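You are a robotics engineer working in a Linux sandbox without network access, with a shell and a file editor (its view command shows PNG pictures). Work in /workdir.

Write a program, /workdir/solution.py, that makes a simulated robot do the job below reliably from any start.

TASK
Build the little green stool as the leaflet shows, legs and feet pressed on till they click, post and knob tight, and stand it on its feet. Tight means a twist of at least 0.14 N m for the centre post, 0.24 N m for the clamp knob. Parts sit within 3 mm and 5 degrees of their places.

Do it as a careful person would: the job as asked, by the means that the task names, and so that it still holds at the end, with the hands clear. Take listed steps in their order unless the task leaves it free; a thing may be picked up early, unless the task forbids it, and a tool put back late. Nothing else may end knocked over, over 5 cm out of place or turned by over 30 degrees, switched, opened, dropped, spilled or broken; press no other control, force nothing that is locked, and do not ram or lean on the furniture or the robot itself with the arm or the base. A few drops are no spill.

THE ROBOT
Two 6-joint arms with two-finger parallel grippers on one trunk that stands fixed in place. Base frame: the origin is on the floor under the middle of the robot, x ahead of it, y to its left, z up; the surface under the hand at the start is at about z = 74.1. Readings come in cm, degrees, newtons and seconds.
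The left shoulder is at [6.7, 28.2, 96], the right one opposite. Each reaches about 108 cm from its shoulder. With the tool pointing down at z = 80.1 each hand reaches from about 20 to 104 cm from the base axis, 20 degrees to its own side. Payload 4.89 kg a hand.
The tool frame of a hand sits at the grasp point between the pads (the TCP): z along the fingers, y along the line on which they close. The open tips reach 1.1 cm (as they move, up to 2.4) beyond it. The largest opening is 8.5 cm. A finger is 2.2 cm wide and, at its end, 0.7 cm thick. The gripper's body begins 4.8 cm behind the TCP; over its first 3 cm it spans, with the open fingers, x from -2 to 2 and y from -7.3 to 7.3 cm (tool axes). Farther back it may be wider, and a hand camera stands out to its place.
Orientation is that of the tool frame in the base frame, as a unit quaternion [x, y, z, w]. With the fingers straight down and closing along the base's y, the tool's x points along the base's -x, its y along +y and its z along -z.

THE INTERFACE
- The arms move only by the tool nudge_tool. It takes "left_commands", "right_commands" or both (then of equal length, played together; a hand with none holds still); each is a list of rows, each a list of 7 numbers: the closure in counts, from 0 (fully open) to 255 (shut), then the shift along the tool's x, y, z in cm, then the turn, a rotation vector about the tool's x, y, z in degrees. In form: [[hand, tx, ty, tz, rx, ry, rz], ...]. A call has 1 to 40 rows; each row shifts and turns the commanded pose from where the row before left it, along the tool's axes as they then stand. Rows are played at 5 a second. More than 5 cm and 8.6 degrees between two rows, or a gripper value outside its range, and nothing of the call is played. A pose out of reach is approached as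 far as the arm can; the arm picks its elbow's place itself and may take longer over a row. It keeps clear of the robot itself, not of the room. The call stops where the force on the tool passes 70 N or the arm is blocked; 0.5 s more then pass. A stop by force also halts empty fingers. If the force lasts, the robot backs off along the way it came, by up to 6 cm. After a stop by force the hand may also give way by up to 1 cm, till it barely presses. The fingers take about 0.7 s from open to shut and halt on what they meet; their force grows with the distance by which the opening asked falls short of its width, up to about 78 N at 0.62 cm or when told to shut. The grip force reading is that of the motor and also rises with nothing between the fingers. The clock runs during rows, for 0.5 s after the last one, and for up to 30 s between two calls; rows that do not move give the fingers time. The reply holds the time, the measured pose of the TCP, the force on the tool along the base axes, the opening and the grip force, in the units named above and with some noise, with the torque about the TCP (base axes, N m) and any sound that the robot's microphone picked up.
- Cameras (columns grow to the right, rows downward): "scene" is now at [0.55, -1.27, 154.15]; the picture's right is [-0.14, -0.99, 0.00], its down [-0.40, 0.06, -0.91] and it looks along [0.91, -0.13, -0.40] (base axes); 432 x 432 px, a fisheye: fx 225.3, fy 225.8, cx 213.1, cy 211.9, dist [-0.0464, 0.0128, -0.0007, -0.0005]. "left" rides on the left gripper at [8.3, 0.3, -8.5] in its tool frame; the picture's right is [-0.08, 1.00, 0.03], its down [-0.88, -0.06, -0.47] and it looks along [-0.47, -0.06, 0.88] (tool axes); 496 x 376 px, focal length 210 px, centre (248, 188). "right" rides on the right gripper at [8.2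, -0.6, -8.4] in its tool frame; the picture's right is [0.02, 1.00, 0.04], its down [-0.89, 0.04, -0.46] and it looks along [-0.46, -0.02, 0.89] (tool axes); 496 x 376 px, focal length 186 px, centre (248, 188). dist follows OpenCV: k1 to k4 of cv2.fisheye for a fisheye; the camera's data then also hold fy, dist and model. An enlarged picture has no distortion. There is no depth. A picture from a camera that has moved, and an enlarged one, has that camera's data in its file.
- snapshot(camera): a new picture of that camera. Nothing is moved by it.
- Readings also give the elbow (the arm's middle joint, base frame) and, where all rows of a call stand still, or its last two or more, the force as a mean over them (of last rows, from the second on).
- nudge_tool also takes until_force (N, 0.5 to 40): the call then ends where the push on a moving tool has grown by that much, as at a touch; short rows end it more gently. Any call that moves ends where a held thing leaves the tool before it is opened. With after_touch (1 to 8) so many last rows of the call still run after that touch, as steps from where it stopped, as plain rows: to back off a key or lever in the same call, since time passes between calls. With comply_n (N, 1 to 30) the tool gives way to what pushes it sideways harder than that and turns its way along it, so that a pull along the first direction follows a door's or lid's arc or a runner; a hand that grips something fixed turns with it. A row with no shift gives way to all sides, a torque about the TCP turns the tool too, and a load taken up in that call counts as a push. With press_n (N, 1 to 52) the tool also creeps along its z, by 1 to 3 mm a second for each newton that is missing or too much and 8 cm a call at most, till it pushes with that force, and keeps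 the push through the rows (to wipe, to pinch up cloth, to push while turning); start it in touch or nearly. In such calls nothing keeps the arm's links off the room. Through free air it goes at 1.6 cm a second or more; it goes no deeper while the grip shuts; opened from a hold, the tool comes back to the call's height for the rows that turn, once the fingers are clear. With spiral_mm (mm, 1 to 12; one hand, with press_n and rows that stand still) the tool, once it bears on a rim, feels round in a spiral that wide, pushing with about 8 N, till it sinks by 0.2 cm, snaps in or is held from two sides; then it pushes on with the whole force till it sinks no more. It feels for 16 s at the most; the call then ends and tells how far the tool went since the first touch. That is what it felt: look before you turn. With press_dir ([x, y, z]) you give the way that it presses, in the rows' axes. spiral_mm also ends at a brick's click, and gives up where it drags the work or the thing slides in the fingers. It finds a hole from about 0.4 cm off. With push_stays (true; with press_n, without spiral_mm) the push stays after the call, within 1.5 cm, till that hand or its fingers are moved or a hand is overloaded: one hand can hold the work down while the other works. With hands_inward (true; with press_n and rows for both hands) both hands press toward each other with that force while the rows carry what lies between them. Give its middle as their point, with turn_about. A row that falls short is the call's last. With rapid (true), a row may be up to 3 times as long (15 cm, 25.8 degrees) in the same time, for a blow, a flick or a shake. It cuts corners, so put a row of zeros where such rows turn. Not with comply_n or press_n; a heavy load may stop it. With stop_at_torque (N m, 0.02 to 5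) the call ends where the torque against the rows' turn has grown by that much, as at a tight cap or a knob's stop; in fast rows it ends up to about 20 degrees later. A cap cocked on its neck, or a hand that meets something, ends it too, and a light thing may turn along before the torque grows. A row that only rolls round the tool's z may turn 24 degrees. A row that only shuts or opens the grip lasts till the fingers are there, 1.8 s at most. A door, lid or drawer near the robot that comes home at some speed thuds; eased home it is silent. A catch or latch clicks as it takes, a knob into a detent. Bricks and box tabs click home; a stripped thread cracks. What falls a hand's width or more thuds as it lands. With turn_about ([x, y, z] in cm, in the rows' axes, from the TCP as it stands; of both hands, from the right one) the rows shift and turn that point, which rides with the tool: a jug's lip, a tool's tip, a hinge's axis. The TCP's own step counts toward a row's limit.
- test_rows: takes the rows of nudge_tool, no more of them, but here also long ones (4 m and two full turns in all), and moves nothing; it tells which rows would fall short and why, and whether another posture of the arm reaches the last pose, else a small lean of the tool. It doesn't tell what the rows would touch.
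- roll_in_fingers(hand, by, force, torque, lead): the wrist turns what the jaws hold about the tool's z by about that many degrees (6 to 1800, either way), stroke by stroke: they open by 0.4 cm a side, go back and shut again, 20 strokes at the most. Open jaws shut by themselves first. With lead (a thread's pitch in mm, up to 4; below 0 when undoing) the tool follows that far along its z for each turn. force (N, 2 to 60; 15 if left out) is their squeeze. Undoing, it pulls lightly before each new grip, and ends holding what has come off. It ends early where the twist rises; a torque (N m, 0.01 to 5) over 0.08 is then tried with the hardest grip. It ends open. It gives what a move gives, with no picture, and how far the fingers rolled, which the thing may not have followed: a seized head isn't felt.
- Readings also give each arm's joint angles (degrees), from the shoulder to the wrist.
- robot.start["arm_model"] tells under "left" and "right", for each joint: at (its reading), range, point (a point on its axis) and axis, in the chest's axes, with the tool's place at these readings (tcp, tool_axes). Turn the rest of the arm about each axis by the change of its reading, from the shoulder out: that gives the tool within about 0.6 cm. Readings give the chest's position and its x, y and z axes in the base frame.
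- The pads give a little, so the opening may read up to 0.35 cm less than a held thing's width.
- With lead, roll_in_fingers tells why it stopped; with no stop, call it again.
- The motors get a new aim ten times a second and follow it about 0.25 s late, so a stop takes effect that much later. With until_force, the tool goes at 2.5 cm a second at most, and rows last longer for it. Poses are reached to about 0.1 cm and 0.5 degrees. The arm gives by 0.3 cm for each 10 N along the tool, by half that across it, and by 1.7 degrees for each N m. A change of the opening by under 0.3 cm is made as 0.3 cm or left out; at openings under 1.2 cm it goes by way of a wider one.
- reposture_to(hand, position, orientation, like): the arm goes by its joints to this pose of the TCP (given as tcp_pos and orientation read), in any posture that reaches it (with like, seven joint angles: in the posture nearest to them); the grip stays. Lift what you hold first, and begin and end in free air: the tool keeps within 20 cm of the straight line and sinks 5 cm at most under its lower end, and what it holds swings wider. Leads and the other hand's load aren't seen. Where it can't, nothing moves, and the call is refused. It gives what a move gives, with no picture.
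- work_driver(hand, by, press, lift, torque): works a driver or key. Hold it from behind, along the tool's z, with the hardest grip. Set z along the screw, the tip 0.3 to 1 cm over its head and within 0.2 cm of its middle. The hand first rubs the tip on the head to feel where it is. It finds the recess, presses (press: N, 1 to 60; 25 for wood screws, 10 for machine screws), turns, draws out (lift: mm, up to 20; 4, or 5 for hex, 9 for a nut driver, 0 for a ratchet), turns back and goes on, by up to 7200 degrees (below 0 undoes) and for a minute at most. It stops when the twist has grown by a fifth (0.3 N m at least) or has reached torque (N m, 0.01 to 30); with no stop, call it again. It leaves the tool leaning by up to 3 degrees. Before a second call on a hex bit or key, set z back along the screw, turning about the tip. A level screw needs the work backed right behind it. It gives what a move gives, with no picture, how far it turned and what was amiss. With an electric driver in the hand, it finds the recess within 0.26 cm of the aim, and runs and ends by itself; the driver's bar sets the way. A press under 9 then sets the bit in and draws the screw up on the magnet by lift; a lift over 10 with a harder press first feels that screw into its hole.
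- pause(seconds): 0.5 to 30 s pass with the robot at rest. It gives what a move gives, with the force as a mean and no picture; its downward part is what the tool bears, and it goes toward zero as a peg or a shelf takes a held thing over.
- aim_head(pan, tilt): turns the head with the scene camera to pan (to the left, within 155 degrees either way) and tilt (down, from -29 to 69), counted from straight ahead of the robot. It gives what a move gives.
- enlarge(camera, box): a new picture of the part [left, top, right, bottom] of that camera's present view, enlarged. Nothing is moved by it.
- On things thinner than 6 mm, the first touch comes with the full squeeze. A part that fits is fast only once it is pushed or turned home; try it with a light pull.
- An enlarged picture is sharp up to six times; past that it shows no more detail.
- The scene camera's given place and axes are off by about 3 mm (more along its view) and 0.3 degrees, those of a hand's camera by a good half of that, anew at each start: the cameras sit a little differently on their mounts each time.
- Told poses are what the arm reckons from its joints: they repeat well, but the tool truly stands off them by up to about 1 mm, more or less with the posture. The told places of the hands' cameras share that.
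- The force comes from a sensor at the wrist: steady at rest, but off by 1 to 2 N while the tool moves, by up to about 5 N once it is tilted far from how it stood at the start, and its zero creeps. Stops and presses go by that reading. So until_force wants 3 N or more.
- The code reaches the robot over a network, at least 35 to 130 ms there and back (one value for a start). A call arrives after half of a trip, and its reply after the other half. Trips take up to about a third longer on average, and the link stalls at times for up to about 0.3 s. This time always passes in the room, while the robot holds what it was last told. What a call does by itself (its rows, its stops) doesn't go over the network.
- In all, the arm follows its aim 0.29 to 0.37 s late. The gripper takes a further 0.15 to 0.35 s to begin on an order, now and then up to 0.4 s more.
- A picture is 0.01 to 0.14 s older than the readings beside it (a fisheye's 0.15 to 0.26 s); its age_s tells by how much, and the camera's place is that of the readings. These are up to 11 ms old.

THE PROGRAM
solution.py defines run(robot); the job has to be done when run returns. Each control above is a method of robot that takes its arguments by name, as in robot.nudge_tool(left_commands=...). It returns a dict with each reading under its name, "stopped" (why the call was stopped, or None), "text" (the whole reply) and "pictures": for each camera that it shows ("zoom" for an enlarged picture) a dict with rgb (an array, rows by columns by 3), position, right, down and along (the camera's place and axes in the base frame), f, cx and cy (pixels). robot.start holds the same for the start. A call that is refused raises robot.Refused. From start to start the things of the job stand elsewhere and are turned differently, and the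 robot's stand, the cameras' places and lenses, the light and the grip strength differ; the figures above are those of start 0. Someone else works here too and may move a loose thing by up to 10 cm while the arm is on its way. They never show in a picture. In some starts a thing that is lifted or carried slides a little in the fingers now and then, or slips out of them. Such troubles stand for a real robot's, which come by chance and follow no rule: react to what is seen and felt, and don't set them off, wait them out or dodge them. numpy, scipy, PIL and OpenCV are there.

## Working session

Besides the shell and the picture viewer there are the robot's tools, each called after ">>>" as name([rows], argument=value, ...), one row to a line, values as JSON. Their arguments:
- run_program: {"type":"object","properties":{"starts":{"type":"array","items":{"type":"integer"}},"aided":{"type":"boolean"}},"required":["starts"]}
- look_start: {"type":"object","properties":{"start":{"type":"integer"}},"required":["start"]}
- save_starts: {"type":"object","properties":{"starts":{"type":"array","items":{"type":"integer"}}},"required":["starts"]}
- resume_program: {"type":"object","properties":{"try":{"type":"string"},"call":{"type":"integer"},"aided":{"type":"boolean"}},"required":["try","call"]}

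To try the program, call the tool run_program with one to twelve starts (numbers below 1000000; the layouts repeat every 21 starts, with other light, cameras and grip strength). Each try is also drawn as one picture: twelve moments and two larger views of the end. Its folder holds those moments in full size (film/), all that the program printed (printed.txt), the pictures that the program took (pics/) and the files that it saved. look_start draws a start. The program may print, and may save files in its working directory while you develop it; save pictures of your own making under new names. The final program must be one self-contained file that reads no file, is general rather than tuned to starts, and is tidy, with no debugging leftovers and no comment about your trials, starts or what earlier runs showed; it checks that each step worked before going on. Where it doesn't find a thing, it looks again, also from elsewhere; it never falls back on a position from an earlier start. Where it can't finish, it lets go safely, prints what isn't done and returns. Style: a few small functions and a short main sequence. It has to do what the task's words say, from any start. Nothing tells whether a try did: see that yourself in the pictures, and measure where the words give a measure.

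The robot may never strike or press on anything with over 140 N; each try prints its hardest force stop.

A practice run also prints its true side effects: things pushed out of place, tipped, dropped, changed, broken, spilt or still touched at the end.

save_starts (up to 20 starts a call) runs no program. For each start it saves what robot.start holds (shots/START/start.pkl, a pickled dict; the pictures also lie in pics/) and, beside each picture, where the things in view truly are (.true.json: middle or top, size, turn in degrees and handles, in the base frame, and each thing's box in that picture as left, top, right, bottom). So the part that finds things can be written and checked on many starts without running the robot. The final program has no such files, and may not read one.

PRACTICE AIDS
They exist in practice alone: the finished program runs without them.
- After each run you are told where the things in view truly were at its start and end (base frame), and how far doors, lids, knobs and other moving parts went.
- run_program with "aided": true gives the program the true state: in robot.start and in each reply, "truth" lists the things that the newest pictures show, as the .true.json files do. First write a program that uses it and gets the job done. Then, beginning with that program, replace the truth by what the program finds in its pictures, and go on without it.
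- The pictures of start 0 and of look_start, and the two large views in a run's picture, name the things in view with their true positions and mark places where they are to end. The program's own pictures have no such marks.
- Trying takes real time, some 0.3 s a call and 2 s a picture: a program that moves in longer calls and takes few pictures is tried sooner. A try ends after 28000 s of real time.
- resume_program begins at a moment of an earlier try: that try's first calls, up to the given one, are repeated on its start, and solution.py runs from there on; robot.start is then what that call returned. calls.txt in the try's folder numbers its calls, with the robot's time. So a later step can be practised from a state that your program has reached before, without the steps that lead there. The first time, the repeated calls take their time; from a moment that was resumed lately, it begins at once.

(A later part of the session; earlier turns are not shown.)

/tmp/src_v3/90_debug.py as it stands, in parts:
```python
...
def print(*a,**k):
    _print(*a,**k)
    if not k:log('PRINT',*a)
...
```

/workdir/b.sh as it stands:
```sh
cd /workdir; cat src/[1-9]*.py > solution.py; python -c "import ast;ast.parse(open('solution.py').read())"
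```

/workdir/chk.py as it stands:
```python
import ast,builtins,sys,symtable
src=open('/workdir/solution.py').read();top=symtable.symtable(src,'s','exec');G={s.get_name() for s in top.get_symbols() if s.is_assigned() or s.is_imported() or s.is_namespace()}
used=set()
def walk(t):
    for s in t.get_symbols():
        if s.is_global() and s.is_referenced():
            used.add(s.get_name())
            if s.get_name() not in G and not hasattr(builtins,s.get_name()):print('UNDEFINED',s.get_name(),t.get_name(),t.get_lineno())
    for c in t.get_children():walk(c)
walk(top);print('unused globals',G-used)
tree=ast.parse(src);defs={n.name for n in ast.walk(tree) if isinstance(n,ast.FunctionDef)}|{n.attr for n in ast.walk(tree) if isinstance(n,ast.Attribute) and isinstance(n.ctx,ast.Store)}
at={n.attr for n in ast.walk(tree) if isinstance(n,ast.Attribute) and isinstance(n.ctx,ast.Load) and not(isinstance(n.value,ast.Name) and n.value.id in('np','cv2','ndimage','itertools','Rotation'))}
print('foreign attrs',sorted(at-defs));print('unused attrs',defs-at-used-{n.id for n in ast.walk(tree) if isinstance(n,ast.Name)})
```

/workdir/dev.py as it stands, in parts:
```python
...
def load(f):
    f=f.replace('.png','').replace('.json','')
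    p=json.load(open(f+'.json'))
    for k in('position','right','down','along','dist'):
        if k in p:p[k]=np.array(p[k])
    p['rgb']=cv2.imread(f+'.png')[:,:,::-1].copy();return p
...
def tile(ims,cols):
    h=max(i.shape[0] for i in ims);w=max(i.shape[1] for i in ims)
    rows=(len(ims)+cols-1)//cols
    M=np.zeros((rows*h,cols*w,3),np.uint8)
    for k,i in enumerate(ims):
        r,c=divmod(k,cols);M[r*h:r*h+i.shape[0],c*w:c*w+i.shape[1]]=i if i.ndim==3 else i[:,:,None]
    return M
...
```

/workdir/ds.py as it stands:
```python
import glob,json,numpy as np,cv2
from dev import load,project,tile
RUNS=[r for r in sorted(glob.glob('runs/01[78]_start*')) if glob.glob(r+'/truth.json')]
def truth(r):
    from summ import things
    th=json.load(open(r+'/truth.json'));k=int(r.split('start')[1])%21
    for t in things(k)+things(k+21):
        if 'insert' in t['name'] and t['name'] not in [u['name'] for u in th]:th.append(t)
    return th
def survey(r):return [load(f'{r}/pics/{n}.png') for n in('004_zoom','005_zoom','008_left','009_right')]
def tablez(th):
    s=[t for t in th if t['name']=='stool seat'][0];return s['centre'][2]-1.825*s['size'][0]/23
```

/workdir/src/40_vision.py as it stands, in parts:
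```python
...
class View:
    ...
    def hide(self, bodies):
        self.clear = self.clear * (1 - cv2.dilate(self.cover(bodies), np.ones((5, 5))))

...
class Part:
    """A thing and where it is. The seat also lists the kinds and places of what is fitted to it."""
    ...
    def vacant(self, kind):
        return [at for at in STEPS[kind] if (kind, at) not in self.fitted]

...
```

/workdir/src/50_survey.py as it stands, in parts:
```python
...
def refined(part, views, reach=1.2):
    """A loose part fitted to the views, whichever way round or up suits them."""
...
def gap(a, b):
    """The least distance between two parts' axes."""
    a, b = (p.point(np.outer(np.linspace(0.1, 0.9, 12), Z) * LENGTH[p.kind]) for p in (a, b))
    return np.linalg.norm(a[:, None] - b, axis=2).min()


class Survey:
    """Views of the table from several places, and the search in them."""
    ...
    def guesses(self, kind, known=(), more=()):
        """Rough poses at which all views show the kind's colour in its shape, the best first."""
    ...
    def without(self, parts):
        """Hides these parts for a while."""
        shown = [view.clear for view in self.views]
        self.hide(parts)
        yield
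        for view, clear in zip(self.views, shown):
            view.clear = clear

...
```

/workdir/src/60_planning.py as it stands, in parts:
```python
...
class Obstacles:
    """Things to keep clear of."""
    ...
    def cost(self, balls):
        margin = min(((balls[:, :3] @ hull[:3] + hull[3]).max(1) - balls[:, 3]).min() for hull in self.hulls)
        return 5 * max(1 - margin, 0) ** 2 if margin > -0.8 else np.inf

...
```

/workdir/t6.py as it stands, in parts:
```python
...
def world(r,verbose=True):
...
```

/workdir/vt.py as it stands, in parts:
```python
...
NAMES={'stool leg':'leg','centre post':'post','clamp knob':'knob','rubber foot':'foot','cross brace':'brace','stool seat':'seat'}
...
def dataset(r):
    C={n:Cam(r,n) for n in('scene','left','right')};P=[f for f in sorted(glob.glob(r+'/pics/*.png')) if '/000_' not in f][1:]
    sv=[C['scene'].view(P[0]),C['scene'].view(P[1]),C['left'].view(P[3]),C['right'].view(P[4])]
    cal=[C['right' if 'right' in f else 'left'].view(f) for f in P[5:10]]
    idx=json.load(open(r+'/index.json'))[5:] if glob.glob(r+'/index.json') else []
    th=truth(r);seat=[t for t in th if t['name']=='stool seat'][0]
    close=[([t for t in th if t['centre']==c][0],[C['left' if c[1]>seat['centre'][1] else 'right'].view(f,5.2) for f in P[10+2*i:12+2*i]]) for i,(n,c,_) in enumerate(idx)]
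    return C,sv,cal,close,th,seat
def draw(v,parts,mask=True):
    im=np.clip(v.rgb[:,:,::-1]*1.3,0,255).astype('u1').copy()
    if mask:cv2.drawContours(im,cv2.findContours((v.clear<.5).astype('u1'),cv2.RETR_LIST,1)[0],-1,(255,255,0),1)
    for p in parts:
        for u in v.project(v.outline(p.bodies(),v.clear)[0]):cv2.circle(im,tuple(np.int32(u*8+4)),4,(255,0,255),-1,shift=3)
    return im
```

```bash
cd /workdir && cat src/80_steps.py
```

```text
# ---------------------------------------------------------------- handling

def close_on(arm, part):
    """Shuts the fingers, lightly on a rubber foot, and checks that they have the part. Returns it as it is held."""
    held, width = gripped(part, arm.pose), WIDTH[part.kind] * part.scale
    for wanted in (width + 0.2, width - 0.6, width - 0.6) if part.kind == 'foot' else (0,):
        opening = arm.grip(wanted)
    if arm.empty or not 0.55 * width < opening < width + 0.27:
        raise Failed(f'the {arm.name} hand missed the {part.kind}')
    return held


def reach_round(bench, arm, part, T):
    """Brings the open fingers down round a part, nudging it to their middle if they stop short.

    What still stops them is noted as a snag.
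    """
    arm.move(backed(T, 5.5 if part.upright and LENGTH[part.kind] > 5 else 3.7))
    if arm.feel(T, 5, 0.4) and 0.6 < apart(arm.pose, T) < 2.6:
        arm.rise(0.2)
        for width in (WIDTH[part.kind] + 0.3, arm.width):
            arm.grip(width)
        arm.feel(T, 9)
    if apart(arm.pose, T) > 0.8:
        tips = [(0, side * (arm.width / 2 + 0.35), tip_reach(arm.width)) for side in (-1, 1)]
        bench.snags += [Part('snag', pose(tip), 1.0) for tip in placed(arm.pose, tips)]
        raise Failed(f'the fingers met something beside the {part.kind}')


def pick(bench, kind, places=()):
    """Lifts a part of this kind off the table, and returns the arm that holds it."""
    part, arm, T, width = choose_grasp(bench.arms, bench.find(kind), bench.things + bench.snags, places)
    arm.width = max(width, 6.5)
    part = bench.inspect(arm, part, T)
    part, arm, T, width = choose_grasp(bench.arms, [part], bench.things + bench.snags, places)
    arm.width = width
    bench.go(arm, backed(T, 7.5))
    reach_round(bench, arm, part, T)
    arm.held = close_on(arm, part)
    bench.loose, bench.snags = [other for other in bench.loose if other is not part], []
    for at in bench.seat.vacant(kind) if places else ():
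        if apart(part.pose, bench.seat.place(at)) < 1.5 and holds_fast(bench, arm):
            bench.seat.fitted += ((kind, at),)
            arm.release()
            raise Failed(f'the {kind} was taken for loose, but it is fast in its place')
    arm.move(arm.drawn_in(moved(arm.pose, 4 * Z)), step=1.2)
    return arm


def set_down(bench, arm):
    """Lowers the load onto a free spot till the table bears it, lets go and draws back."""
    T = choose_spot(arm, arm.held, arm.pose, bench.things)
    bench.go(arm, moved(T, 2.5 * Z))
    arm.feel(moved(T, -0.8 * Z), 4 + 3 * (arm.held.kind == 'seat'), 0.2)
    part = arm.held.carried(arm.pose)
    if part.kind == 'seat':
        bench.seat = settled(part, bench.table)
    else:
        bench.loose.append(part)
    arm.release()
    arm.move(backed(arm.pose, 5))


def bring_near(bench):
    """Moves the seat nearer, if it is too far to be worked on from above and there is a better spot."""
    def remoteness(seat):
        return max(np.hypot(*(seat.point(at) - bench.rig.right.base)[:2]) for at in seat.vacant('foot'))

    def gain():
        with contextlib.suppress(Failed):
            seat, arm, T, _ = choose_grasp(bench.arms, [bench.seat], bench.things, ())
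            goal = choose_spot(arm, gripped(seat, T), T, bench.others)
            return remoteness(seat) - remoteness(seat.carried(goal @ inverse(T)))
        return 0

    if remoteness(bench.seat) > 86 and gain() > 2.5:
        set_down(bench, pick(bench, 'seat'))


def hand_over(bench, giver, places):
    """Passes the load to the other hand, which takes it from another side."""
    taker = giver.other

    def second_grasp():
        options = [(0.1 * rank + 3 * (not can_fit(taker, gripped(giver.held, T), places)), T)
                   for rank, T in enumerate(second_grasps(giver.held))]
        return cheapest(options, lambda T: 0, f'hand the {giver.held.kind} over')[0]

    T = choose_meeting(giver, second_grasp(), bench.seat, bench.others)
    bench.go(giver, moved(T, (bench.headroom(giver, T) - T[2, 3]) * Z))
    taker.width = WIDTH[giver.held.kind] + SLACK
    bench.rig.travel({taker: backed(taker.unwound(giver.pose @ second_grasp()), 9)})
    bench.review_load(giver, [bench.eyes[taker]])
    T = taker.unwound(giver.pose @ second_grasp())
    taker.move(backed(T, 5.5))
    if taker.feel(T, 8, 0.5):
        raise Failed('the hands did not meet as planned')
    taker.held = close_on(taker, giver.held.carried(giver.pose))
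    giver.release()
    giver.move(backed(giver.pose, 6))
    return taker


def fetch(bench, kind):
    """Gets a part of this kind into a hand, held so that it can be fitted."""
    places = [bench.seat.place(at) for at in bench.seat.vacant(kind)]
    arm = next((arm for arm in bench.arms if arm.held), None) or pick(bench, kind, places)
    for _ in range(5):
        bench.review_load(arm)
        if can_fit(arm, arm.held, places):
            return arm
        if second_grasps(arm.held):
            arm = hand_over(bench, arm, places)
        else:
            set_down(bench, arm)
            arm = pick(bench, kind, places)
    raise Failed(f'no good hold on the {kind} was found')


# ---------------------------------------------------------------- fitting

# How far above its place a part first meets what it goes onto, and the twist that makes it tight (N m).
LEAD = dict(post=1.25, leg=3.2, brace=6.25, knob=1.0, foot=1.45)
TIGHT = dict(post=0.14, knob=0.24)
STROKE = 320


def line_up(bench, arm, at):
    """Holds the load just over its place, after a look at both. Returns the tool's pose with the load home."""
    kind, obstacles = arm.held.kind, Obstacles(bench.things)
    hover = (LEAD[kind] + 1.5) * Z

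    def in_view(T):
        across = T[:2, 0]
        return abs(across @ unit(T[:2, 3])) + across @ (T[:3, 3] - bench.seat.middle)[:2] / 20

    def wound_up(T):
        return abs(arm.posture(T)[0][3] - arm.side * STROKE / 2) / 30

    def surcharge(T):
        return obstacles.arm_cost(arm, [moved(T, Z), moved(T, hover)], WIDTH[kind] + SLACK)

    def best(cost):
        options = [(cost(T), T) for T in fitting_poses(arm.held, bench.seat.place(at))]
        return cheapest(options, surcharge, f'fit the {kind}')[0]

    bench.go(arm, moved(best(in_view), hover))
    bench.review_load(arm)
    if kind in TIGHT:
        bench.go(arm, moved(best(wound_up), hover))
    bench.review_seat(arm)
    home = best(lambda T: angle(T[:3, 0], arm.pose[:3, 0]))
    arm.move(moved(home, (LEAD[kind] + 0.7) * Z))
    arm.tare()
    return home


def enter(arm, home):
    """Lowers the load, feels round for the way in if it stops on a rim, and tells whether it went in."""
    rim = home[2, 3] + LEAD[arm.held.kind] - min(1.2, 0.4 * LEAD[arm.held.kind])
    arm.feel(moved(home, -0.3 * Z), 5, 0.25)
    if arm.pose[2, 3] > rim:
        arm.press(12, spiral_mm=6)
    return arm.pose[2, 3] < rim


def holds_fast(bench, arm):
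    """Lifts the load a little, and tells whether the seat comes along."""
    arm.ease()
    low = arm.pose
    arm.move(moved(low, 1.2 * Z), step=0.5)
    seen = fit(bench.seat.carried(pose(0.5 * Z)), bench.seat_views(arm), (0.5, 0.5, 1, 2, 2, 5), 1.3)
    arm.move(low, step=0.5)
    return seen.quality < 0.25 or (seen.pose @ inverse(bench.seat.pose) @ low - low)[2, 3] > 0.45


def stroke(arm, held, force):
    """Turns a part clockwise as far as the wrist goes, and tells whether its twist stopped that."""
    count = int(np.clip((arm.side * arm.posture(arm.pose)[0][3] + STROKE / 2) / 8, 1, 40))
    return arm.press(force, [arm.row(spin=-8 * held.axis)] * count, turn_about=held.middle.tolist(),
                     stop_at_torque=0.8 * TIGHT[held.kind])


def screw_on(bench, arm, home):
    """Sets the load on its stud and turns it once round. Tells whether the thread has caught."""
    if arm.held.kind == 'knob':
        arm.feel(home, 4, 0.2)
    elif not enter(arm, home):
        return False
    stroke(arm, arm.held, 10)
    return holds_fast(bench, arm)


def comes_tight(arm, kind):
    """Twists on by degrees, pushing ever harder, and tells whether the twist gets well past the one asked."""
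    twist = 0.0
    for force in np.linspace(10, 24, 18):
        if twist < 1.8 * TIGHT[kind]:
            arm.press(force, [arm.row(), arm.row(spin=1.3 * Z)] + [arm.row()] * 3)
            twist = max(twist, arm.strain[1])
    return twist > 1.25 * TIGHT[kind]


def tighten(bench, kind):
    """Screws a part down, stroke by stroke, till it is tight. The push keeps the seat from turning along."""
    part = Part(kind, bench.seat.place(STEPS[kind][0]), bench.seat.scale)
    T = pose(part.point(GRIP[kind][0] * Z) + (TIPS + 0.2) * Z, DOWN)
    arm = min(bench.arms, key=lambda arm: apart(arm.pose, T) + 100 * (not arm.reaches(T, 1)))
    arm.width = WIDTH[kind] + SLACK
    T = arm.rolls(T, arm.side * STROKE / 2)[-1]
    bench.go(arm, backed(T, 5))
    if arm.feel(T, 5, 0.5):
        raise Failed(f'the fingers did not get round the {kind}')
    for _ in range(12):
        arm.tare()
        tight = stroke(arm, close_on(arm, part), 16) and comes_tight(arm, kind)
        arm.ease()
        arm.release()
        if tight:
            bench.tight.add(kind)
            return arm.move(backed(arm.pose, 5))
        arm.move(*arm.rolls(pose(T[:3, 3], frame(-Z, arm.pose[:3, 0])), arm.side * STROKE / 2))
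    raise Failed(f'the {kind} does not come tight')


def push_top(arm, part):
    """Pushes on a part's top with the shut fingertips, and a little harder if it does not click."""
    clicks = arm.rig.clicks
    edge = [-np.clip(8 * arm.pose[2, 0], -1, 1), 0, tip_reach(0)]
    top = moved(arm.pose, part.point(LENGTH[part.kind] * Z) - placed(arm.pose, edge))
    arm.move(moved(top, 1.5 * Z))
    arm.grip()
    if arm.feel(moved(top, -0.5 * Z)):
        arm.press(52)
        if arm.rig.clicks == clicks:
            arm.rise(-0.45)
        arm.ease()
    arm.move(moved(top, 1.5 * Z))


def press_on(bench, arm, home):
    """Presses the load on till it clicks: a leg in the fingers, a foot or a stubborn leg by its top."""
    clicks, part = arm.rig.clicks, arm.held.carried(home)
    if not enter(arm, home):
        return False
    for force in (30, 52):
        if part.kind == 'leg' and arm.rig.clicks == clicks:
            arm.press(force)
    if arm.rig.clicks == clicks:
        arm.ease()
        arm.release()
        push_top(arm, part)
    if arm.rig.clicks > clicks:
        return True
    arm.grip(WIDTH[part.kind] + SLACK)
    arm.feel(home)
    arm.held = close_on(arm, part)
    return holds_fast(bench, arm)


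def lay_on(_, arm, home):
    """Lowers the brace over the legs, and tells whether it is down on the post."""
    return enter(arm, home) and arm.pose[2, 3] < home[2, 3] + 0.7


FASTEN = dict(post=screw_on, leg=press_on, brace=lay_on, knob=screw_on, foot=press_on)


def mount(bench, kind):
    """Fetches one part and fits it, at the vacant place that the other arm would reach worst."""
    if not bench.loads:
        bring_near(bench)
    arm = fetch(bench, kind)
    at = max((at for at in bench.seat.vacant(kind) if can_fit(arm, arm.held, [bench.seat.place(at)])),
             key=lambda at: np.linalg.norm(bench.seat.point(at) - arm.other.base))
    for _ in range(3):
        done = FASTEN[kind](bench, arm, line_up(bench, arm, at))
        bench.seat.fitted += ((kind, at),) * bool(done)
        arm.ease()
        if done and arm.held:
            arm.release()
        arm.move(moved(arm.pose, (4 if done else 1.5) * Z))
        if done:
            return
    if kind in ('foot', 'knob'):  # Their two ends look alike: one that won't go on is upside down.
        arm.held = arm.held.reversed()
    raise Failed(f'the {kind} did not go on')


def quarter_turn(bench):
    """Lays the stool on its side, or rolls it from there onto its feet and lets it down on an open finger."""
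    arm, grip, carried, rolled = choose_quarter_turn(bench.arms, bench.seat, bench.others)
    arm.width, width, poses = 4.8, WIDTH['leg'] if bench.seat.upright else 2.4, guiding(rolled, grip)
    bench.go(arm, backed(bench.seat.pose @ grip, 5))
    bench.review_seat(arm)
    if arm.feel(bench.seat.pose @ grip, 6, 0.5) or abs(arm.grip() - width) > 0.5:
        raise Failed(f'the {arm.name} hand missed the stool')
    arm.held = bench.seat.at(inverse(grip))
    arm.move(*(stage.pose @ grip for stage in carried), step=1.0)
    arm.feel(moved(poses[0], -0.8 * Z), 7, 0.2)
    for start, goal in zip(poses, poses[1:4]):
        arm.press(6, arm.rows([goal], 0.7, start))
    arm.release()
    bench.seat = rolled[-1]
    arm.move(*poses[4:], backed(poses[-1], 5), step=0.8)
    bench.survey(VANTAGES[0])


# ---------------------------------------------------------------- the job

def free_hands(bench, keep_parts=False):
    """Opens the empty hands and draws them back, and sets down what the others hold."""
    for arm in bench.arms:
        if not arm.held and arm.pose[2, 3] < bench.table + 32:
            arm.release()
            arm.move(arm.drawn_in(backed(arm.pose, 6)))
    for arm in bench.arms:
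        if arm.held and (arm.held.kind == 'seat' or not keep_parts):
            set_down(bench, arm)


def remaining(bench):
    """What is still to be done, in the leaflet's order: a name, a step and its arguments."""
    steps = [] if bench.calibrated else [('find the parts', Bench.calibrate)]
    for kind in STEPS:
        steps += [(f'fit a {kind}', mount, kind)] * len(bench.seat.vacant(kind))
        if kind in TIGHT and kind not in bench.tight:
            steps.append((f'tighten the {kind}', tighten, kind))
    return steps + ([] if bench.seat.axis[2] < -0.9 else [('stand the stool on its feet', quarter_turn)])


def run(robot):
    bench, mishaps = Bench(Rig(robot)), 0
    while remaining(bench) and mishaps < 9:
        try:
            if mishaps:
                free_hands(bench, keep_parts=mishaps != 4)
                if bench.calibrated:
                    bench.survey()
            for _, step, *arguments in remaining(bench)[:1]:
                step(bench, *arguments)
            mishaps = 0
        except Failed as mishap:
            print(f'Mishap: {mishap}.')
            mishaps += 1
    for step in (free_hands, Bench.park):
        with contextlib.suppress(Failed):
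            step(bench)
    undone = ', '.join(name for name, *_ in remaining(bench))
    print(f'Not done: {undone}.' if undone else 'The stool is built and stands on its feet.')
```

```bash
cd /workdir && cat src/90_debug.py; cat lost.py; cat x_drop.py; cat r.sh c.sh; cat t6.py; ls
```

```text
import time as _time
_LOG = open('log.txt', 'w')
np.set_printoptions(precision=2, suppress=True, linewidth=220)
def log(*a): print(*a, file=_LOG, flush=True)
_call = Rig.call
_T0 = _time.time()
def _logged(s, name, **k):
    s.n = getattr(s, 'n', 0) + 1
    r = _call(s, name, **k)
    extra = [l for l in r['text'].split('\n') if l and not l.startswith(('t:', 'left_', 'right_', 'left joints', 'right joints', 'chest', 'head pan'))]
    if name in ('snapshot', 'enlarge'):
        log('  #%d' % s.n, name, k['camera'])
    else:
        hs = [h for h in ('left', 'right') if h + '_commands' in k or k.get('hand') == h]
        log('  #%d' % s.n, 't%.0f' % r.get('t', 0), {a: b for a, b in k.items() if 'commands' not in a and a != 'press_dir'} or '',
            *[f"{h[0].upper()}{len(k.get(h+'_commands',[]))} {r[h+'_tcp_pos']} F{r[h+'_contact_force']} Mz{r[h+'_moment'][2]} op{r[h+'_opening']}/{r[h+'_gripper_force']:.0f} q7={r[h+'_joint angles'][6]:.0f}" for h in hs],
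            *[e[:160].split('; the commanded')[0] for e in extra])
    return r
Rig.call = _logged
_NAMES={'leg':'stool leg','post':'centre post','knob':'clamp knob','foot':'rubber foot','brace':'cross brace','seat':'stool seat'}
_TH={}
_l2=Rig.call
def _keep(s,name,**k):
    r=_l2(s,name,**k)
    if name in('snapshot','enlarge'):
        th=r.get('truth') or [];th=th['things'] if isinstance(th,dict) else th
        _TH.setdefault('l',[]).extend(th)
    else:_TH['l']=[]
    return r
Rig.call=_keep
def _err(p):
    m=p.middle+p.axis*.95*p.scale*(p.kind=='post');ts=[t for t in _TH.get('l',[]) if t['name']==_NAMES.get(p.kind)]
    s=f'{p.kind} {p.middle} ax{p.axis} q{p.quality:.2f}'
    if ts:
        t=min(ts,key=lambda t:np.linalg.norm(m-t['centre']));s+=f" ERR{m-t['centre']} tilt{angle(p.axis,Z):.0f}/{t['tilt']}"
        if p.kind in('seat','brace'):s+=f" yaw{(heading(p.pose[:3,0])-t['yaw']+90)%180-90:.1f}"
    return s
def _wrap(owner,name,after=None):
    f=owner[name] if isinstance(owner,dict) else getattr(owner,name)
    def w(*a,**k):
        if not after:log('==',name,*[x for x in a if isinstance(x,str)],'real %.0f'%(_time.time()-_T0))
        r=f(*a,**k)
        if after:after(r,*a)
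        return r
    if isinstance(owner,dict):owner[name]=w
    else:setattr(owner,name,w)
_G=globals();_LF=[None]
for _n in 'mount pick set_down hand_over line_up quarter_turn free_hands tighten push_top'.split():_wrap(_G,_n)
def _draw(r,p,views,*a):_LF[0]=(r,views)
_wrap(_G,'fit',_draw)
def _save(b,tag,parts,views):
    ims=[]
    for v in views:
        im=np.clip(v.rgb[:,:,::-1]*1.2,0,255).astype('u1').copy()
        cv2.drawContours(im,cv2.findContours((v.clear<.5).astype('u1'),cv2.RETR_LIST,1)[0],-1,(255,255,0),1)
        for p in parts:
            for u in v.project(v.outline(p.bodies(),v.clear)[0]):cv2.circle(im,tuple(np.int32(u*8+4)),6,(255,0,255),-1,shift=3)
        ims.append(cv2.resize(im,(im.shape[1]*376//im.shape[0],376)))
    cv2.imwrite(f'v{b.rig.n:04d}_{tag}.jpg',np.hstack(ims))
def _rl(r,b,arm,*a):
    log('LOAD',_err(_LF[0][0]),'held',arm.held.pose[:3,3],arm.held.axis);_save(b,'load',[_LF[0][0]],_LF[0][1])
_wrap(Bench,'review_load',_rl)
def _rs(r,b,*a):log('SEAT',_err(b.seat));_save(b,'seat',[b.seat],_LF[0][1])
_wrap(Bench,'review_seat',_rs)
def _in(r,b,*a):log('SEEN',_err(r),'q2 %.2f'%_LF[0][0].quality);_save(b,'seen',[r],_LF[0][1])
_wrap(Bench,'inspect',_in)
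def _sv(r,b,*a):
    log('SURVEY table %.2f scale %.3f'%(b.table,b.seat.scale),*['\n     '+_err(p) for p in [b.seat]+b.loose]);_save(b,'survey',b.fixed,_LF[0][1])
_wrap(Bench,'survey',_sv)
_wrap(_G,'choose_grasp',lambda r,*a:log('GRASP',r[1].name,r[0].kind,r[2][:3,3],r[2][:3,2],'w%.1f'%r[3],'held',gripped(r[0],r[2]).pose[:3,3]))
_wrap(_G,'line_up',lambda r,*a:log('HOME',r[:3,3]))
_print=print
def print(*a,**k):
    _print(*a,**k)
    if not k:log('PRINT',*a)
_wrap(_G,'holds_fast',lambda r,b,*a:(log('FAST',r,_err(_LF[0][0])),_save(b,'fast',[_LF[0][0]],_LF[0][1])))
import pickle as _pk,base64 as _b64
_rem=remaining
def _pp(p):return (p.kind,p.pose,p.scale,p.fitted)
def remaining(b):
    if not b.loads:_pk.dump(dict(seat=_pp(b.seat),fixed=list(map(_pp,b.fixed)),loose=list(map(_pp,b.loose)),tight=b.tight,table=b.table,centre=b.centre,calibrated=b.calibrated,err=[c.error for c in(b.scene,*b.eyes.values())],w=[a.width for a in b.arms]),open('state%04d.pkl'%b.rig.n,'wb'))
    return _rem(b)
_RESUME=None
def _init(r,b,*a):
    if _RESUME:
        d=_pk.loads(_b64.b64decode(_RESUME))
        for c,e in zip((b.scene,*b.eyes.values()),d.pop('err')):c.error=e
        for arm,w in zip(b.arms,d.pop('w')):arm.width=w
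        vars(b).update(d);b.seat=Part(*b.seat);b.fixed=[Part(*p) for p in b.fixed];b.loose=[Part(*p) for p in b.loose]
_wrap(Bench,'__init__',_init)
from vt import *
import pickle
class Cam:pass
def lost(f):
    d=pickle.load(open(f,'rb'));vs=[]
    for told,focal,centre,rgb,clear,err in d['views']:
        v=View.__new__(View);v.told,v.focal,v.centre,v.rgb,v.clear=told,focal,centre,rgb.astype('f4'),clear.astype('f4');v.camera=Cam();v.camera.error=err;vs.append(v)
    return vs,Part(*d['seat']),[Part(*p) for p in d['fixed']],[Part(*p) for p in d['loose']],d['table'],d['truth']
if __name__=='__main__':
    ims=[]
    for f in sys.argv[1:]:ims+=[cv2.resize(np.uint8(v.rgb[...,::-1]*(.6+.4*v.clear[...,None])),(400,303)) for v in lost(f)[0]]
    cv2.imwrite('/tmp/m.png',tile(ims,3))

import os
def _shoot(b,tag):
    views=b.circle(b.seat.centre,b.seat.point(4*Z),17);b.park();views.append(b.scene.look((),b.seat.point(5*Z),20))
    th=_TH['l']
    _pk.dump(dict(views=[(v.told,v.focal,v.centre,v.rgb.astype('f2'),v.clear.astype('u1'),v.camera.error) for v in views],seat=_pp(b.seat),fixed=list(map(_pp,b.fixed)),loose=list(map(_pp,b.loose)),table=b.table,truth=th),open(f'lost_{tag}.pkl','wb'))
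def _drop(b,kind,rng):
    arm=fetch(b,kind);at=b.seat.vacant(kind)[rng.integers(len(b.seat.vacant(kind)))]
    p=b.seat.point(np.multiply(at,(*rng.uniform(.3,.85,2),1))+[*rng.uniform(-3,3,2)*(kind=='brace'),0])
    T=min(fitting_poses(arm.held,pose(p+(LEAD[kind]+1.5)*Z,b.seat.pose[:3,:3]@turn(Z,rng.uniform(-40,40))@turn(rng.normal(size=3),8))),key=lambda T:abs(arm.posture(T)[0][3]))
    b.go(arm,arm.drawn_in(T));arm.held=None;arm.grip(OPEN);arm.move(arm.drawn_in(moved(arm.pose,6*Z)));b.survey()
# usage: sh r.sh runs/NNN_startS call [extra.py]
cd /workdir; sh b.sh; echo "_RESUME='$(base64 -w0 $1/state$(printf %04d $2).pkl)'" >> solution.py; [ -n "$3" ] && cat $3 >> solution.py; true
sed -e "s/'turn_about': \[[^]]*\],\? \?//" -e 's/  */ /g' -e 's/(right hand)//;s/(left hand)//' -e 's/the force on the tool changed by as much as was asked/touch/' -e 's/the torque grew by the amount asked/torque/' -e "s/'//g" | grep -v 'enlarge\|snapshot' | cut -c1-${1:-200}
from vt import *
import pickle
def truemid(p):return p.middle+(p.axis*.95*p.scale if p.kind=='post' else 0)
def world(r,verbose=True):
    C,sv,cal,close,th,t=dataset(r);z=tablez(th);t0=time.time()
    s=Survey(sv,74,1).guesses('seat')[0][1];s=fit(s,sv,[2,2,1,0,0,5],1.5,True);s=fit(s,sv+cal,[2,2,1,0,0,5],1,True);dz=s.pose[2,3]-z
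    s.pose[2,3]=z;s=fit(s,sv+cal,ON_TABLE,.6,True);out=f"{r[-2:]}"
    known=[s];S=Survey(sv,z,s.scale)
    with S.without([s]):known+=S.surroundings(s.middle)
    le,ta,tray,bl=known[1:]
    out+=f" {np.round((le.middle-s.middle)[:2])}"
    known+=S.find_loose(s,known[1:],[])
    for k,n in(('brace',1),('leg',4),('post',1),('knob',1),('foot',4)):
        f=[p for p in known if p.kind==k]
        tr=[np.array(u['centre']) for u in th if NAMES.get(u['name'])==k]
        e=max([min([np.linalg.norm(truemid(p)-c) for p in f]+[99]) for c in tr]+[0])
        out+=f" |{k[:3]} "+(f"e{e:.1f} " if tr else '')+(f"q{min(p.quality for p in f):.2f}" if len(f)>=n else 'MISS')
    if verbose:print(out,'%.0fs'%(time.time()-t0),flush=True)
    return C,sv,cal,close,th,known
if __name__=='__main__':
  ims=[];W={}
  for r in RUNS:
    C,sv,cal,close,th,known=world(r);W[r]=([(p.kind,p.pose,p.scale) for p in known],{n:c.error for n,c in C.items()})
    if r[-2:] in sys.argv[1:]:ims+=[draw(v,known,False) for v in dataset(r)[1]]
  pickle.dump(W,open('/tmp/W.pkl','wb'))
  if ims:cv2.imwrite('/tmp/m.png',tile(ims,4))
b.sh
c.sh
chk.py
dev.py
ds.py
ed.py
exp
lost.py
mont.py
ortho0.py
pics
r.sh
runs
shots
show.sh
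solution.py
src
st.py
start0
summ.py
summ.txt
t1.py
t10.py
t11.py
t12.py
t13.py
t14.py
t15.py
t16.py
t2.py
t3.py
t4.py
t5.py
t6.py
t7.py
t8.py
t9.py
vt.py
x_drop.py
x_tight.py
```

```bash
cd /workdir && sh b.sh && python chk.py; cat vt.py; timeout 560 python t6.py
```

```text
unused globals {'run'}
foreign attrs ['Refused', 'SPOTS', 'T', 'add', 'any', 'append', 'argmax', 'as_matrix', 'as_rotvec', 'astype', 'b64decode', 'contextmanager', 'copy', 'count', 'dump', 'equations', 'extend', 'fromkeys', 'get', 'inv', 'items', 'join', 'max', 'mean', 'min', 'norm', 'pop', 'reshape', 'round', 'setdefault', 'shape', 'solve', 'split', 'splitlines', 'start', 'startswith', 'sum', 'suppress', 'time', 'tolist', 'update', 'upper', 'values']
unused attrs {'run'}
import glob,json,sys,time
exec(''.join(open(f).read() for f in sorted(glob.glob('src/[1-8]*.py'))))
from ds import RUNS,truth,tablez,load,tile
np.set_printoptions(precision=2,suppress=True,linewidth=220)
NAMES={'stool leg':'leg','centre post':'post','clamp knob':'knob','rubber foot':'foot','cross brace':'brace','stool seat':'seat'}
class Cam:
    def __init__(s,r,name):
        s.name=name;s.arm=name!='scene';s.error=np.zeros(6);s.doubt=np.array([.3,.3,.5,.3,.3,.3])*(.55 if s.arm else 1)
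        if s.arm:
            import re
            l=[x for x in open(r+'/log.txt') if x.startswith('  #7 ')][0];p=eval(re.search(name[0].upper()+r'\d+ (\[.*?\])',l)[1]);sd=1 if name=='left' else -1
            s.mount=inverse(pose(p,frame([0,sd*np.sin(.42),-np.cos(.42)],sd*Y)))@camera_pose(load(r+'/pics/'+('008_left' if sd>0 else '009_right')))
    def view(s,f,w=8.5):
        v=View(load(f),s)
        if s.arm:v.hide([placed(v.told@inverse(s.mount),b) for b in fingers(w)])
        return v
def dataset(r):
    C={n:Cam(r,n) for n in('scene','left','right')};P=[f for f in sorted(glob.glob(r+'/pics/*.png')) if '/000_' not in f][1:]
    sv=[C['scene'].view(P[0]),C['scene'].view(P[1]),C['left'].view(P[3]),C['right'].view(P[4])]
    cal=[C['right' if 'right' in f else 'left'].view(f) for f in P[5:10]]
    idx=json.load(open(r+'/index.json'))[5:] if glob.glob(r+'/index.json') else []
    th=truth(r);seat=[t for t in th if t['name']=='stool seat'][0]
    close=[([t for t in th if t['centre']==c][0],[C['left' if c[1]>seat['centre'][1] else 'right'].view(f,5.2) for f in P[10+2*i:12+2*i]]) for i,(n,c,_) in enumerate(idx)]
    return C,sv,cal,close,th,seat
def draw(v,parts,mask=True):
    im=np.clip(v.rgb[:,:,::-1]*1.3,0,255).astype('u1').copy()
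    if mask:cv2.drawContours(im,cv2.findContours((v.clear<.5).astype('u1'),cv2.RETR_LIST,1)[0],-1,(255,255,0),1)
    for p in parts:
        for u in v.project(v.outline(p.bodies(),v.clear)[0]):cv2.circle(im,tuple(np.int32(u*8+4)),4,(255,0,255),-1,shift=3)
    return im
26 [18. -6.] |bra e0.2 q0.75 |leg e0.3 q0.74 |pos e0.2 q0.77 |kno e0.2 q0.74 |foo e0.4 q0.75 5s
27 [23.  0.] |bra e0.2 q0.74 |leg e0.6 q0.55 |pos e0.2 q0.65 |kno e0.2 q0.56 |foo e0.3 q0.67 5s
28 [15.  5.] |bra e0.2 q0.76 |leg e0.2 q0.86 |pos e0.1 q0.73 |kno e0.1 q0.66 |foo e0.2 q0.47 5s
29 [24.  3.] |bra e0.2 q0.78 |leg e0.6 q0.59 |pos e0.3 q0.82 |kno e0.1 q0.74 |foo e0.3 q0.70 5s
30 [17.  2.] |bra e0.6 q0.74 |leg e0.7 q0.81 |pos e0.4 q0.68 |kno e0.4 q0.68 |foo e0.5 q0.67 5s
31 [ 18. -10.] |bra e0.3 q0.82 |leg e0.5 q0.84 |pos e0.4 q0.70 |kno e0.3 q0.89 |foo e0.6 q0.33 5s
32 [22. -6.] |bra e0.1 q0.69 |leg e0.5 q0.72 |pos e0.2 q0.66 |kno e0.4 q0.79 |foo e0.3 q0.76 5s
33 [18.  2.] |bra e0.4 q0.65 |leg e7.6 q0.43 |pos e0.1 q0.58 |kno e0.2 q0.79 |foo e0.5 q0.55 5s
34 [18.  4.] |bra e0.3 q0.64 |leg e0.4 q0.53 |pos e0.4 q0.80 |kno e0.2 q0.79 |foo e0.3 q0.71 5s
35 [17.  1.] |bra e0.3 q0.84 |leg e0.4 q0.80 |pos e0.3 q0.85 |kno e0.2 q0.89 |foo e0.4 q0.74 5s
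36 [19. -3.] |bra e0.1 q0.75 |leg e0.4 q0.81 |pos e0.2 q0.68 |kno e0.2 q0.79 |foo e0.3 q0.64 5s
37 [18. -2.] |bra e0.2 q0.82 |leg e0.5 q0.89 |pos e0.2 q0.81 |kno e0.4 q0.86 |foo e0.2 q0.81 5s
38 [23. -4.] |bra e0.2 q0.75 |leg e0.6 q0.79 |pos e0.2 q0.95 |kno e0.1 q0.75 |foo e0.2 q0.74 5s
39 [19. -2.] |bra e0.4 q0.74 |leg e1.0 q0.81 |pos e0.3 q0.65 |kno e0.1 q0.86 |foo e0.5 q0.74 5s
40 [22. -3.] |bra e0.1 q0.85 |leg e0.7 q0.52 |pos e0.4 q0.58 |kno e0.2 q0.63 |foo e0.1 q0.95 5s
41 [18. -4.] |bra e0.2 q0.67 |leg e0.3 q0.84 |pos e0.5 q0.70 |kno e0.3 q0.73 |foo e0.4 q0.46 5s
42 [24.  8.] |bra e0.4 q0.75 |leg e0.8 q0.49 |pos e0.1 q0.68 |kno e0.2 q0.67 |foo e0.3 q0.59 5s
43 [23. -1.] |bra e0.2 q0.64 |leg e0.3 q0.85 |pos e0.2 q0.74 |kno e0.4 q0.62 |foo e0.5 q0.63 5s
45 [20. -0.] |bra e0.3 q0.85 |leg e0.7 q0.60 |pos e0.2 q0.58 |kno e0.2 q0.90 |foo e0.3 q0.82 5s
46 [16.  4.] |bra e0.3 q0.79 |leg e0.6 q0.80 |pos e0.6 q0.76 |kno e0.4 q0.71 |foo e0.2 q0.64 5s
```

```bash
cd /workdir && cat > t17.py <<'EOF'
from t6 import *
for r in RUNS:
  if r[-2:] in sys.argv[1:]:
    C,sv,cal,close,th,known=world(r)
    for p in known:
        if p.kind=='leg':print(p.middle,p.axis,p.quality)
    for u in th:
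        if u['name']=='stool leg':print(u['centre'],u['tilt'])
    cv2.imwrite('/tmp/m.png',tile([draw(v,[p for p in known if p.kind=='leg'],False) for v in dataset(r)[1]],2))
EOF
python t17.py 33
```

```text
33 [18.  2.] |bra e0.4 q0.65 |leg e7.6 q0.43 |pos e0.1 q0.58 |kno e0.2 q0.79 |foo e0.5 q0.55 5s
[74.48 35.37 76.07] [-0.05  1.    0.  ] 0.8526818893911524
[75.48 22.89 76.27] [-0.51 -0.86  0.01] 0.8502773121235783
[103.62  25.33  73.91] [ 0.99  0.17 -0.04] 0.7392637212041
[106.85  18.48  75.48] [0.98 0.16 0.07] 0.42561511869645713
[74.3, 35.6, 75.9] 90
[75.4, 23.0, 75.9] 90
[102.8, 25.3, 75.4] 95
[101.3, 17.8, 80.6] 0
```

View /tmp/m.png

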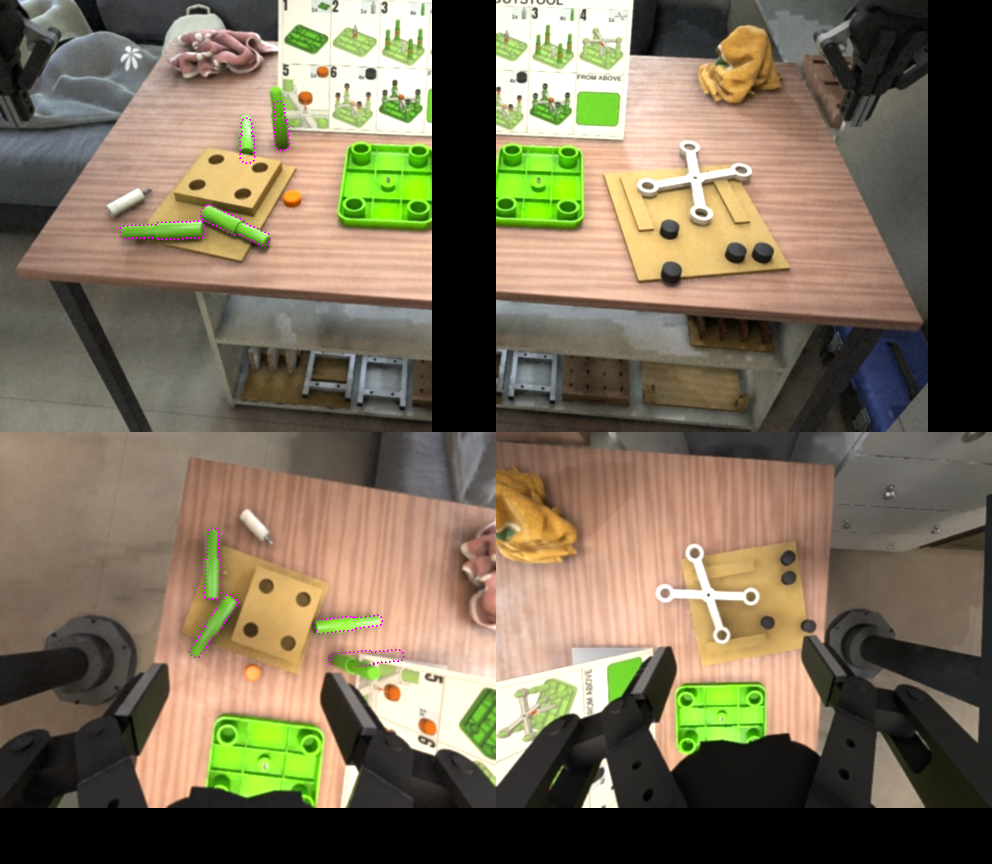

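```bash
cd /workdir && cat > t17.py <<'EOF'
from t6 import *
for r in RUNS:
  if r[-2:] in sys.argv[1:]:
    C,sv,cal,close,th,known=world(r)
    sv=dataset(r)[1]
    for v in sv:v.camera=C[v.camera.name]
    S=Survey(sv,tablez(th),known[0].scale);S.hide(known[1:2]+known[:1])
    for sc,p in S.guesses('leg',known[1:5]+known[:1])[:21]:
        q=refined(p,sv);print('%.2f %.2f %.2f'%(sc,q.quality,sc*q.quality),p.middle,q.middle,q.axis)
EOF
python t17.py 33
```

```text
33 [18.  2.] |bra e0.4 q0.65 |leg e7.6 q0.43 |pos e0.1 q0.58 |kno e0.2 q0.79 |foo e0.5 q0.55 5s
0.85 0.85 0.73 [74.33 35.67 75.64] [74.48 35.37 76.07] [-0.05  1.    0.  ]
0.77 0.82 0.63 [75.67 23.   75.64] [75.45 22.84 76.27] [-0.51 -0.86  0.01]
0.65 0.72 0.47 [102.67  25.    75.64] [103.42  25.31  74.3 ] [ 0.98  0.16 -0.06]
0.54 0.52 0.28 [75.33 30.   75.64] [74.83 29.27 76.08] [ 0.06 -1.   -0.  ]
0.41 0.31 0.12 [99.67 17.33 81.34] [99.8  17.17 81.36] [ 0.01  0.06 -1.  ]
0.38 0.16 0.06 [101.67  17.67  81.34] [101.32  17.39  80.73] [-0.03  0.01  1.  ]
0.28 0.47 0.13 [105.    18.33  75.64] [106.45  18.52  75.68] [0.98 0.19 0.04]
0.28 0.20 0.05 [101.    20.    75.64] [100.23  19.63  75.09] [-0.57  0.81  0.14]
0.27 0.19 0.05 [98.67 17.67 75.64] [99.04 17.3  76.03] [-1.   -0.04 -0.02]
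```

```bash
cd /workdir && cat > t17.py <<'EOF'
from vt import *
import pickle
W=pickle.load(open('/tmp/W.pkl','rb'))
mode=sys.argv[1]
def find(self,kind,count,known,places=()):
    with self.without(known[:1]*(mode!='c')):
        g=self.guesses(kind,known)
    if mode=='c':
        inside=Obstacles(known[:1])
        g=[x for x in g if inside.cost(np.array([[*x[1].middle,0]]))<5]
    g=g[:4*count+5]
    with self.without(known[:1]*(mode=='a')):
      fitted,found=[(s,refined(p,self.views)) for s,p in g],[]
      for score,part in sorted(fitted,key=lambda p:-p[0]*p[1].quality):
        if len(found)<count+1 and all(gap(part,o)>1.9 for o in found):
            part=refined(part,self.views,.6) if found else part
            if score*part.quality>.03:
                part.sc=score*part.quality;found.append(part);self.hide([part])
    OUT.append(f'{kind[:3]} {min(p.sc for p in found[:count]):.2f}/{found[count].sc if len(found)>count else 0:.2f}')
    return found[:count]
Survey.find=find
for r in RUNS:
    C,sv,cal,close,th,t=dataset(r)
    for n,e in W[r][1].items():C[n].error=e
    known=[Part(*p) for p in W[r][0]];OUT=[]
    S=Survey(sv,tablez(th),known[0].scale);found=[];seat=known[0]
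    for kind in ('brace','leg','post','knob','foot'):
        with S.without(found+[seat]*(kind=='leg')):
            f=S.find(kind,len(seat.vacant(kind)),known[1:5]+[seat]);found+=f
        tr=[np.array(u['centre']) for u in th if NAMES.get(u['name'])==kind]
        e=max([min([np.linalg.norm(p.middle+(p.axis*.95 if kind=='post' else 0)-c) for p in f]+[99]) for c in tr]+[0])
        OUT[-1]+=f' E{e:.1f}'*int(e>.9)
    print(r[-2:],*OUT,sep=' | ',flush=True)
EOF
(python t17.py a > /tmp/a.txt; python t17.py b > /tmp/b.txt) & python t17.py c > /tmp/c.txt; wait; for m in a b c; do echo $m; cat /tmp/$m.txt; done
```

```text
a
26 | bra 0.53/0.00 | leg 0.60/0.00 | pos 0.56/0.12 | kno 0.57/0.00 | foo 0.43/0.00
27 | bra 0.54/0.00 | leg 0.37/0.00 | pos 0.46/0.00 | kno 0.49/0.00 | foo 0.48/0.00
28 | bra 0.50/0.00 | leg 0.44/0.00 | pos 0.44/0.00 | kno 0.55/0.00 | foo 0.29/0.00
29 | bra 0.52/0.00 | leg 0.26/0.00 | pos 0.45/0.00 | kno 0.65/0.00 | foo 0.36/0.00
30 | bra 0.43/0.00 | leg 0.57/0.00 | pos 0.28/0.17 | kno 0.59/0.00 | foo 0.43/0.05
31 | bra 0.56/0.00 | leg 0.59/0.00 | pos 0.29/0.00 | kno 0.42/0.00 | foo 0.30/0.12
32 | bra 0.43/0.00 | leg 0.56/0.00 | pos 0.27/0.00 | kno 0.71/0.00 | foo 0.58/0.00
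33 | bra 0.41/0.04 | leg 0.12/0.00 E7.6 | pos 0.42/0.08 | kno 0.64/0.00 | foo 0.34/0.00
34 | bra 0.39/0.00 | leg 0.32/0.00 | pos 0.56/0.00 | kno 0.70/0.00 | foo 0.53/0.00
35 | bra 0.63/0.04 | leg 0.45/0.00 | pos 0.64/0.00 | kno 0.78/0.00 | foo 0.56/0.00
36 | bra 0.47/0.05 | leg 0.63/0.00 | pos 0.54/0.00 | kno 0.66/0.00 | foo 0.39/0.00
37 | bra 0.56/0.00 | leg 0.71/0.00 | pos 0.37/0.15 | kno 0.76/0.00 | foo 0.48/0.00
38 | bra 0.53/0.00 | leg 0.56/0.00 | pos 0.69/0.00 | kno 0.59/0.04 | foo 0.48/0.08
39 | bra 0.43/0.00 | leg 0.64/0.00 E1.0 | pos 0.45/0.00 | kno 0.74/0.00 | foo 0.63/0.00
40 | bra 0.57/0.00 | leg 0.31/0.00 | pos 0.37/0.00 | kno 0.55/0.00 | foo 0.66/0.00
41 | bra 0.42/0.00 | leg 0.42/0.00 | pos 0.32/0.00 | kno 0.64/0.00 | foo 0.41/0.00
42 | bra 0.41/0.00 | leg 0.29/0.00 | pos 0.46/0.11 | kno 0.59/0.00 | foo 0.38/0.00
43 | bra 0.38/0.00 | leg 0.64/0.00 | pos 0.56/0.00 | kno 0.54/0.00 | foo 0.38/0.00
45 | bra 0.64/0.00 | leg 0.43/0.00 | pos 0.41/0.00 | kno 0.72/0.00 | foo 0.56/0.00
46 | bra 0.52/0.00 | leg 0.57/0.00 | pos 0.56/0.00 | kno 0.62/0.00 | foo 0.35/0.00
b
26 | bra 0.53/0.00 | leg 0.60/0.00 | pos 0.56/0.14 | kno 0.57/0.00 | foo 0.43/0.00
27 | bra 0.54/0.00 | leg 0.39/0.10 | pos 0.46/0.04 | kno 0.49/0.00 | foo 0.48/0.00
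28 | bra 0.50/0.00 | leg 0.44/0.08 | pos 0.44/0.00 | kno 0.55/0.00 | foo 0.29/0.00
29 | bra 0.52/0.00 | leg 0.26/0.00 | pos 0.45/0.00 | kno 0.65/0.00 | foo 0.36/0.00
30 | bra 0.43/0.00 | leg 0.57/0.00 | pos 0.28/0.15 | kno 0.59/0.00 | foo 0.43/0.05
31 | bra 0.56/0.00 | leg 0.59/0.00 | pos 0.29/0.04 | kno 0.42/0.00 | foo 0.30/0.12
32 | bra 0.43/0.00 | leg 0.56/0.00 | pos 0.27/0.00 | kno 0.71/0.00 | foo 0.58/0.00
33 | bra 0.41/0.04 | leg 0.30/0.00 E1.7 | pos 0.42/0.08 | kno 0.64/0.00 | foo 0.34/0.00
34 | bra 0.39/0.00 | leg 0.32/0.12 | pos 0.56/0.00 | kno 0.70/0.00 | foo 0.53/0.00
35 | bra 0.63/0.04 | leg 0.45/0.00 | pos 0.64/0.00 | kno 0.78/0.00 | foo 0.56/0.00
36 | bra 0.46/0.03 | leg 0.63/0.00 | pos 0.54/0.00 | kno 0.66/0.00 | foo 0.39/0.00
37 | bra 0.56/0.03 | leg 0.71/0.00 | pos 0.37/0.14 | kno 0.76/0.00 | foo 0.48/0.00
38 | bra 0.53/0.00 | leg 0.56/0.00 | pos 0.69/0.00 | kno 0.59/0.04 | foo 0.48/0.08
39 | bra 0.43/0.00 | leg 0.64/0.00 E1.0 | pos 0.45/0.00 | kno 0.74/0.00 | foo 0.63/0.00
40 | bra 0.57/0.00 | leg 0.31/0.00 | pos 0.37/0.00 | kno 0.55/0.00 | foo 0.66/0.00
41 | bra 0.42/0.00 | leg 0.42/0.00 | pos 0.32/0.00 | kno 0.64/0.00 | foo 0.41/0.00
42 | bra 0.41/0.00 | leg 0.29/0.00 | pos 0.46/0.12 | kno 0.59/0.00 | foo 0.38/0.00
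43 | bra 0.38/0.00 | leg 0.64/0.00 | pos 0.56/0.00 | kno 0.54/0.00 | foo 0.38/0.00
45 | bra 0.64/0.00 | leg 0.43/0.00 | pos 0.41/0.00 | kno 0.72/0.00 | foo 0.56/0.00
46 | bra 0.52/0.00 | leg 0.54/0.05 | pos 0.56/0.00 | kno 0.62/0.00 | foo 0.35/0.04
c
26 | bra 0.53/0.15 | leg 0.60/0.00 | pos 0.56/0.47 | kno 0.57/0.00 | foo 0.43/0.00
27 | bra 0.54/0.15 | leg 0.41/0.00 | pos 0.46/0.43 | kno 0.49/0.00 | foo 0.48/0.00
28 | bra 0.50/0.11 | leg 0.44/0.10 | pos 0.44/0.29 | kno 0.55/0.00 | foo 0.29/0.00
29 | bra 0.52/0.14 | leg 0.26/0.00 | pos 0.45/0.40 | kno 0.65/0.00 | foo 0.36/0.00
30 | bra 0.43/0.00 | leg 0.57/0.00 | pos 0.28/0.35 | kno 0.59/0.00 | foo 0.43/0.05
31 | bra 0.56/0.09 | leg 0.59/0.00 | pos 0.40/0.29 E62.4 | kno 0.42/0.00 | foo 0.30/0.12
32 | bra 0.43/0.15 | leg 0.56/0.00 | pos 0.46/0.32 E62.6 | kno 0.71/0.00 | foo 0.58/0.00
33 | bra 0.41/0.15 | leg 0.48/0.00 E1.7 | pos 0.42/0.29 | kno 0.64/0.00 | foo 0.34/0.00
34 | bra 0.39/0.13 | leg 0.32/0.00 | pos 0.56/0.32 | kno 0.70/0.00 | foo 0.53/0.00
35 | bra 0.63/0.13 | leg 0.45/0.00 | pos 0.64/0.44 | kno 0.78/0.00 | foo 0.56/0.00
36 | bra 0.46/0.15 | leg 0.63/0.17 | pos 0.54/0.33 | kno 0.66/0.00 | foo 0.39/0.00
37 | bra 0.56/0.10 | leg 0.71/0.00 | pos 0.37/0.28 | kno 0.76/0.00 | foo 0.48/0.00
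38 | bra 0.53/0.14 | leg 0.56/0.00 | pos 0.69/0.46 | kno 0.59/0.04 | foo 0.48/0.08
39 | bra 0.43/0.15 | leg 0.64/0.00 E1.0 | pos 0.50/0.46 E68.4 | kno 0.74/0.00 | foo 0.63/0.00
40 | bra 0.57/0.16 | leg 0.31/0.00 | pos 0.55/0.38 E57.8 | kno 0.55/0.00 | foo 0.66/0.00
41 | bra 0.42/0.14 | leg 0.42/0.00 | pos 0.37/0.29 E60.6 | kno 0.64/0.00 | foo 0.41/0.00
42 | bra 0.41/0.13 | leg 0.29/0.00 | pos 0.46/0.40 | kno 0.59/0.00 | foo 0.38/0.00
43 | bra 0.38/0.13 | leg 0.64/0.00 | pos 0.56/0.40 | kno 0.54/0.00 | foo 0.38/0.00
45 | bra 0.64/0.09 | leg 0.43/0.00 | pos 0.41/0.42 | kno 0.72/0.00 | foo 0.56/0.00
46 | bra 0.52/0.15 | leg 0.55/0.00 | pos 0.56/0.43 | kno 0.62/0.00 | foo 0.35/0.00
```

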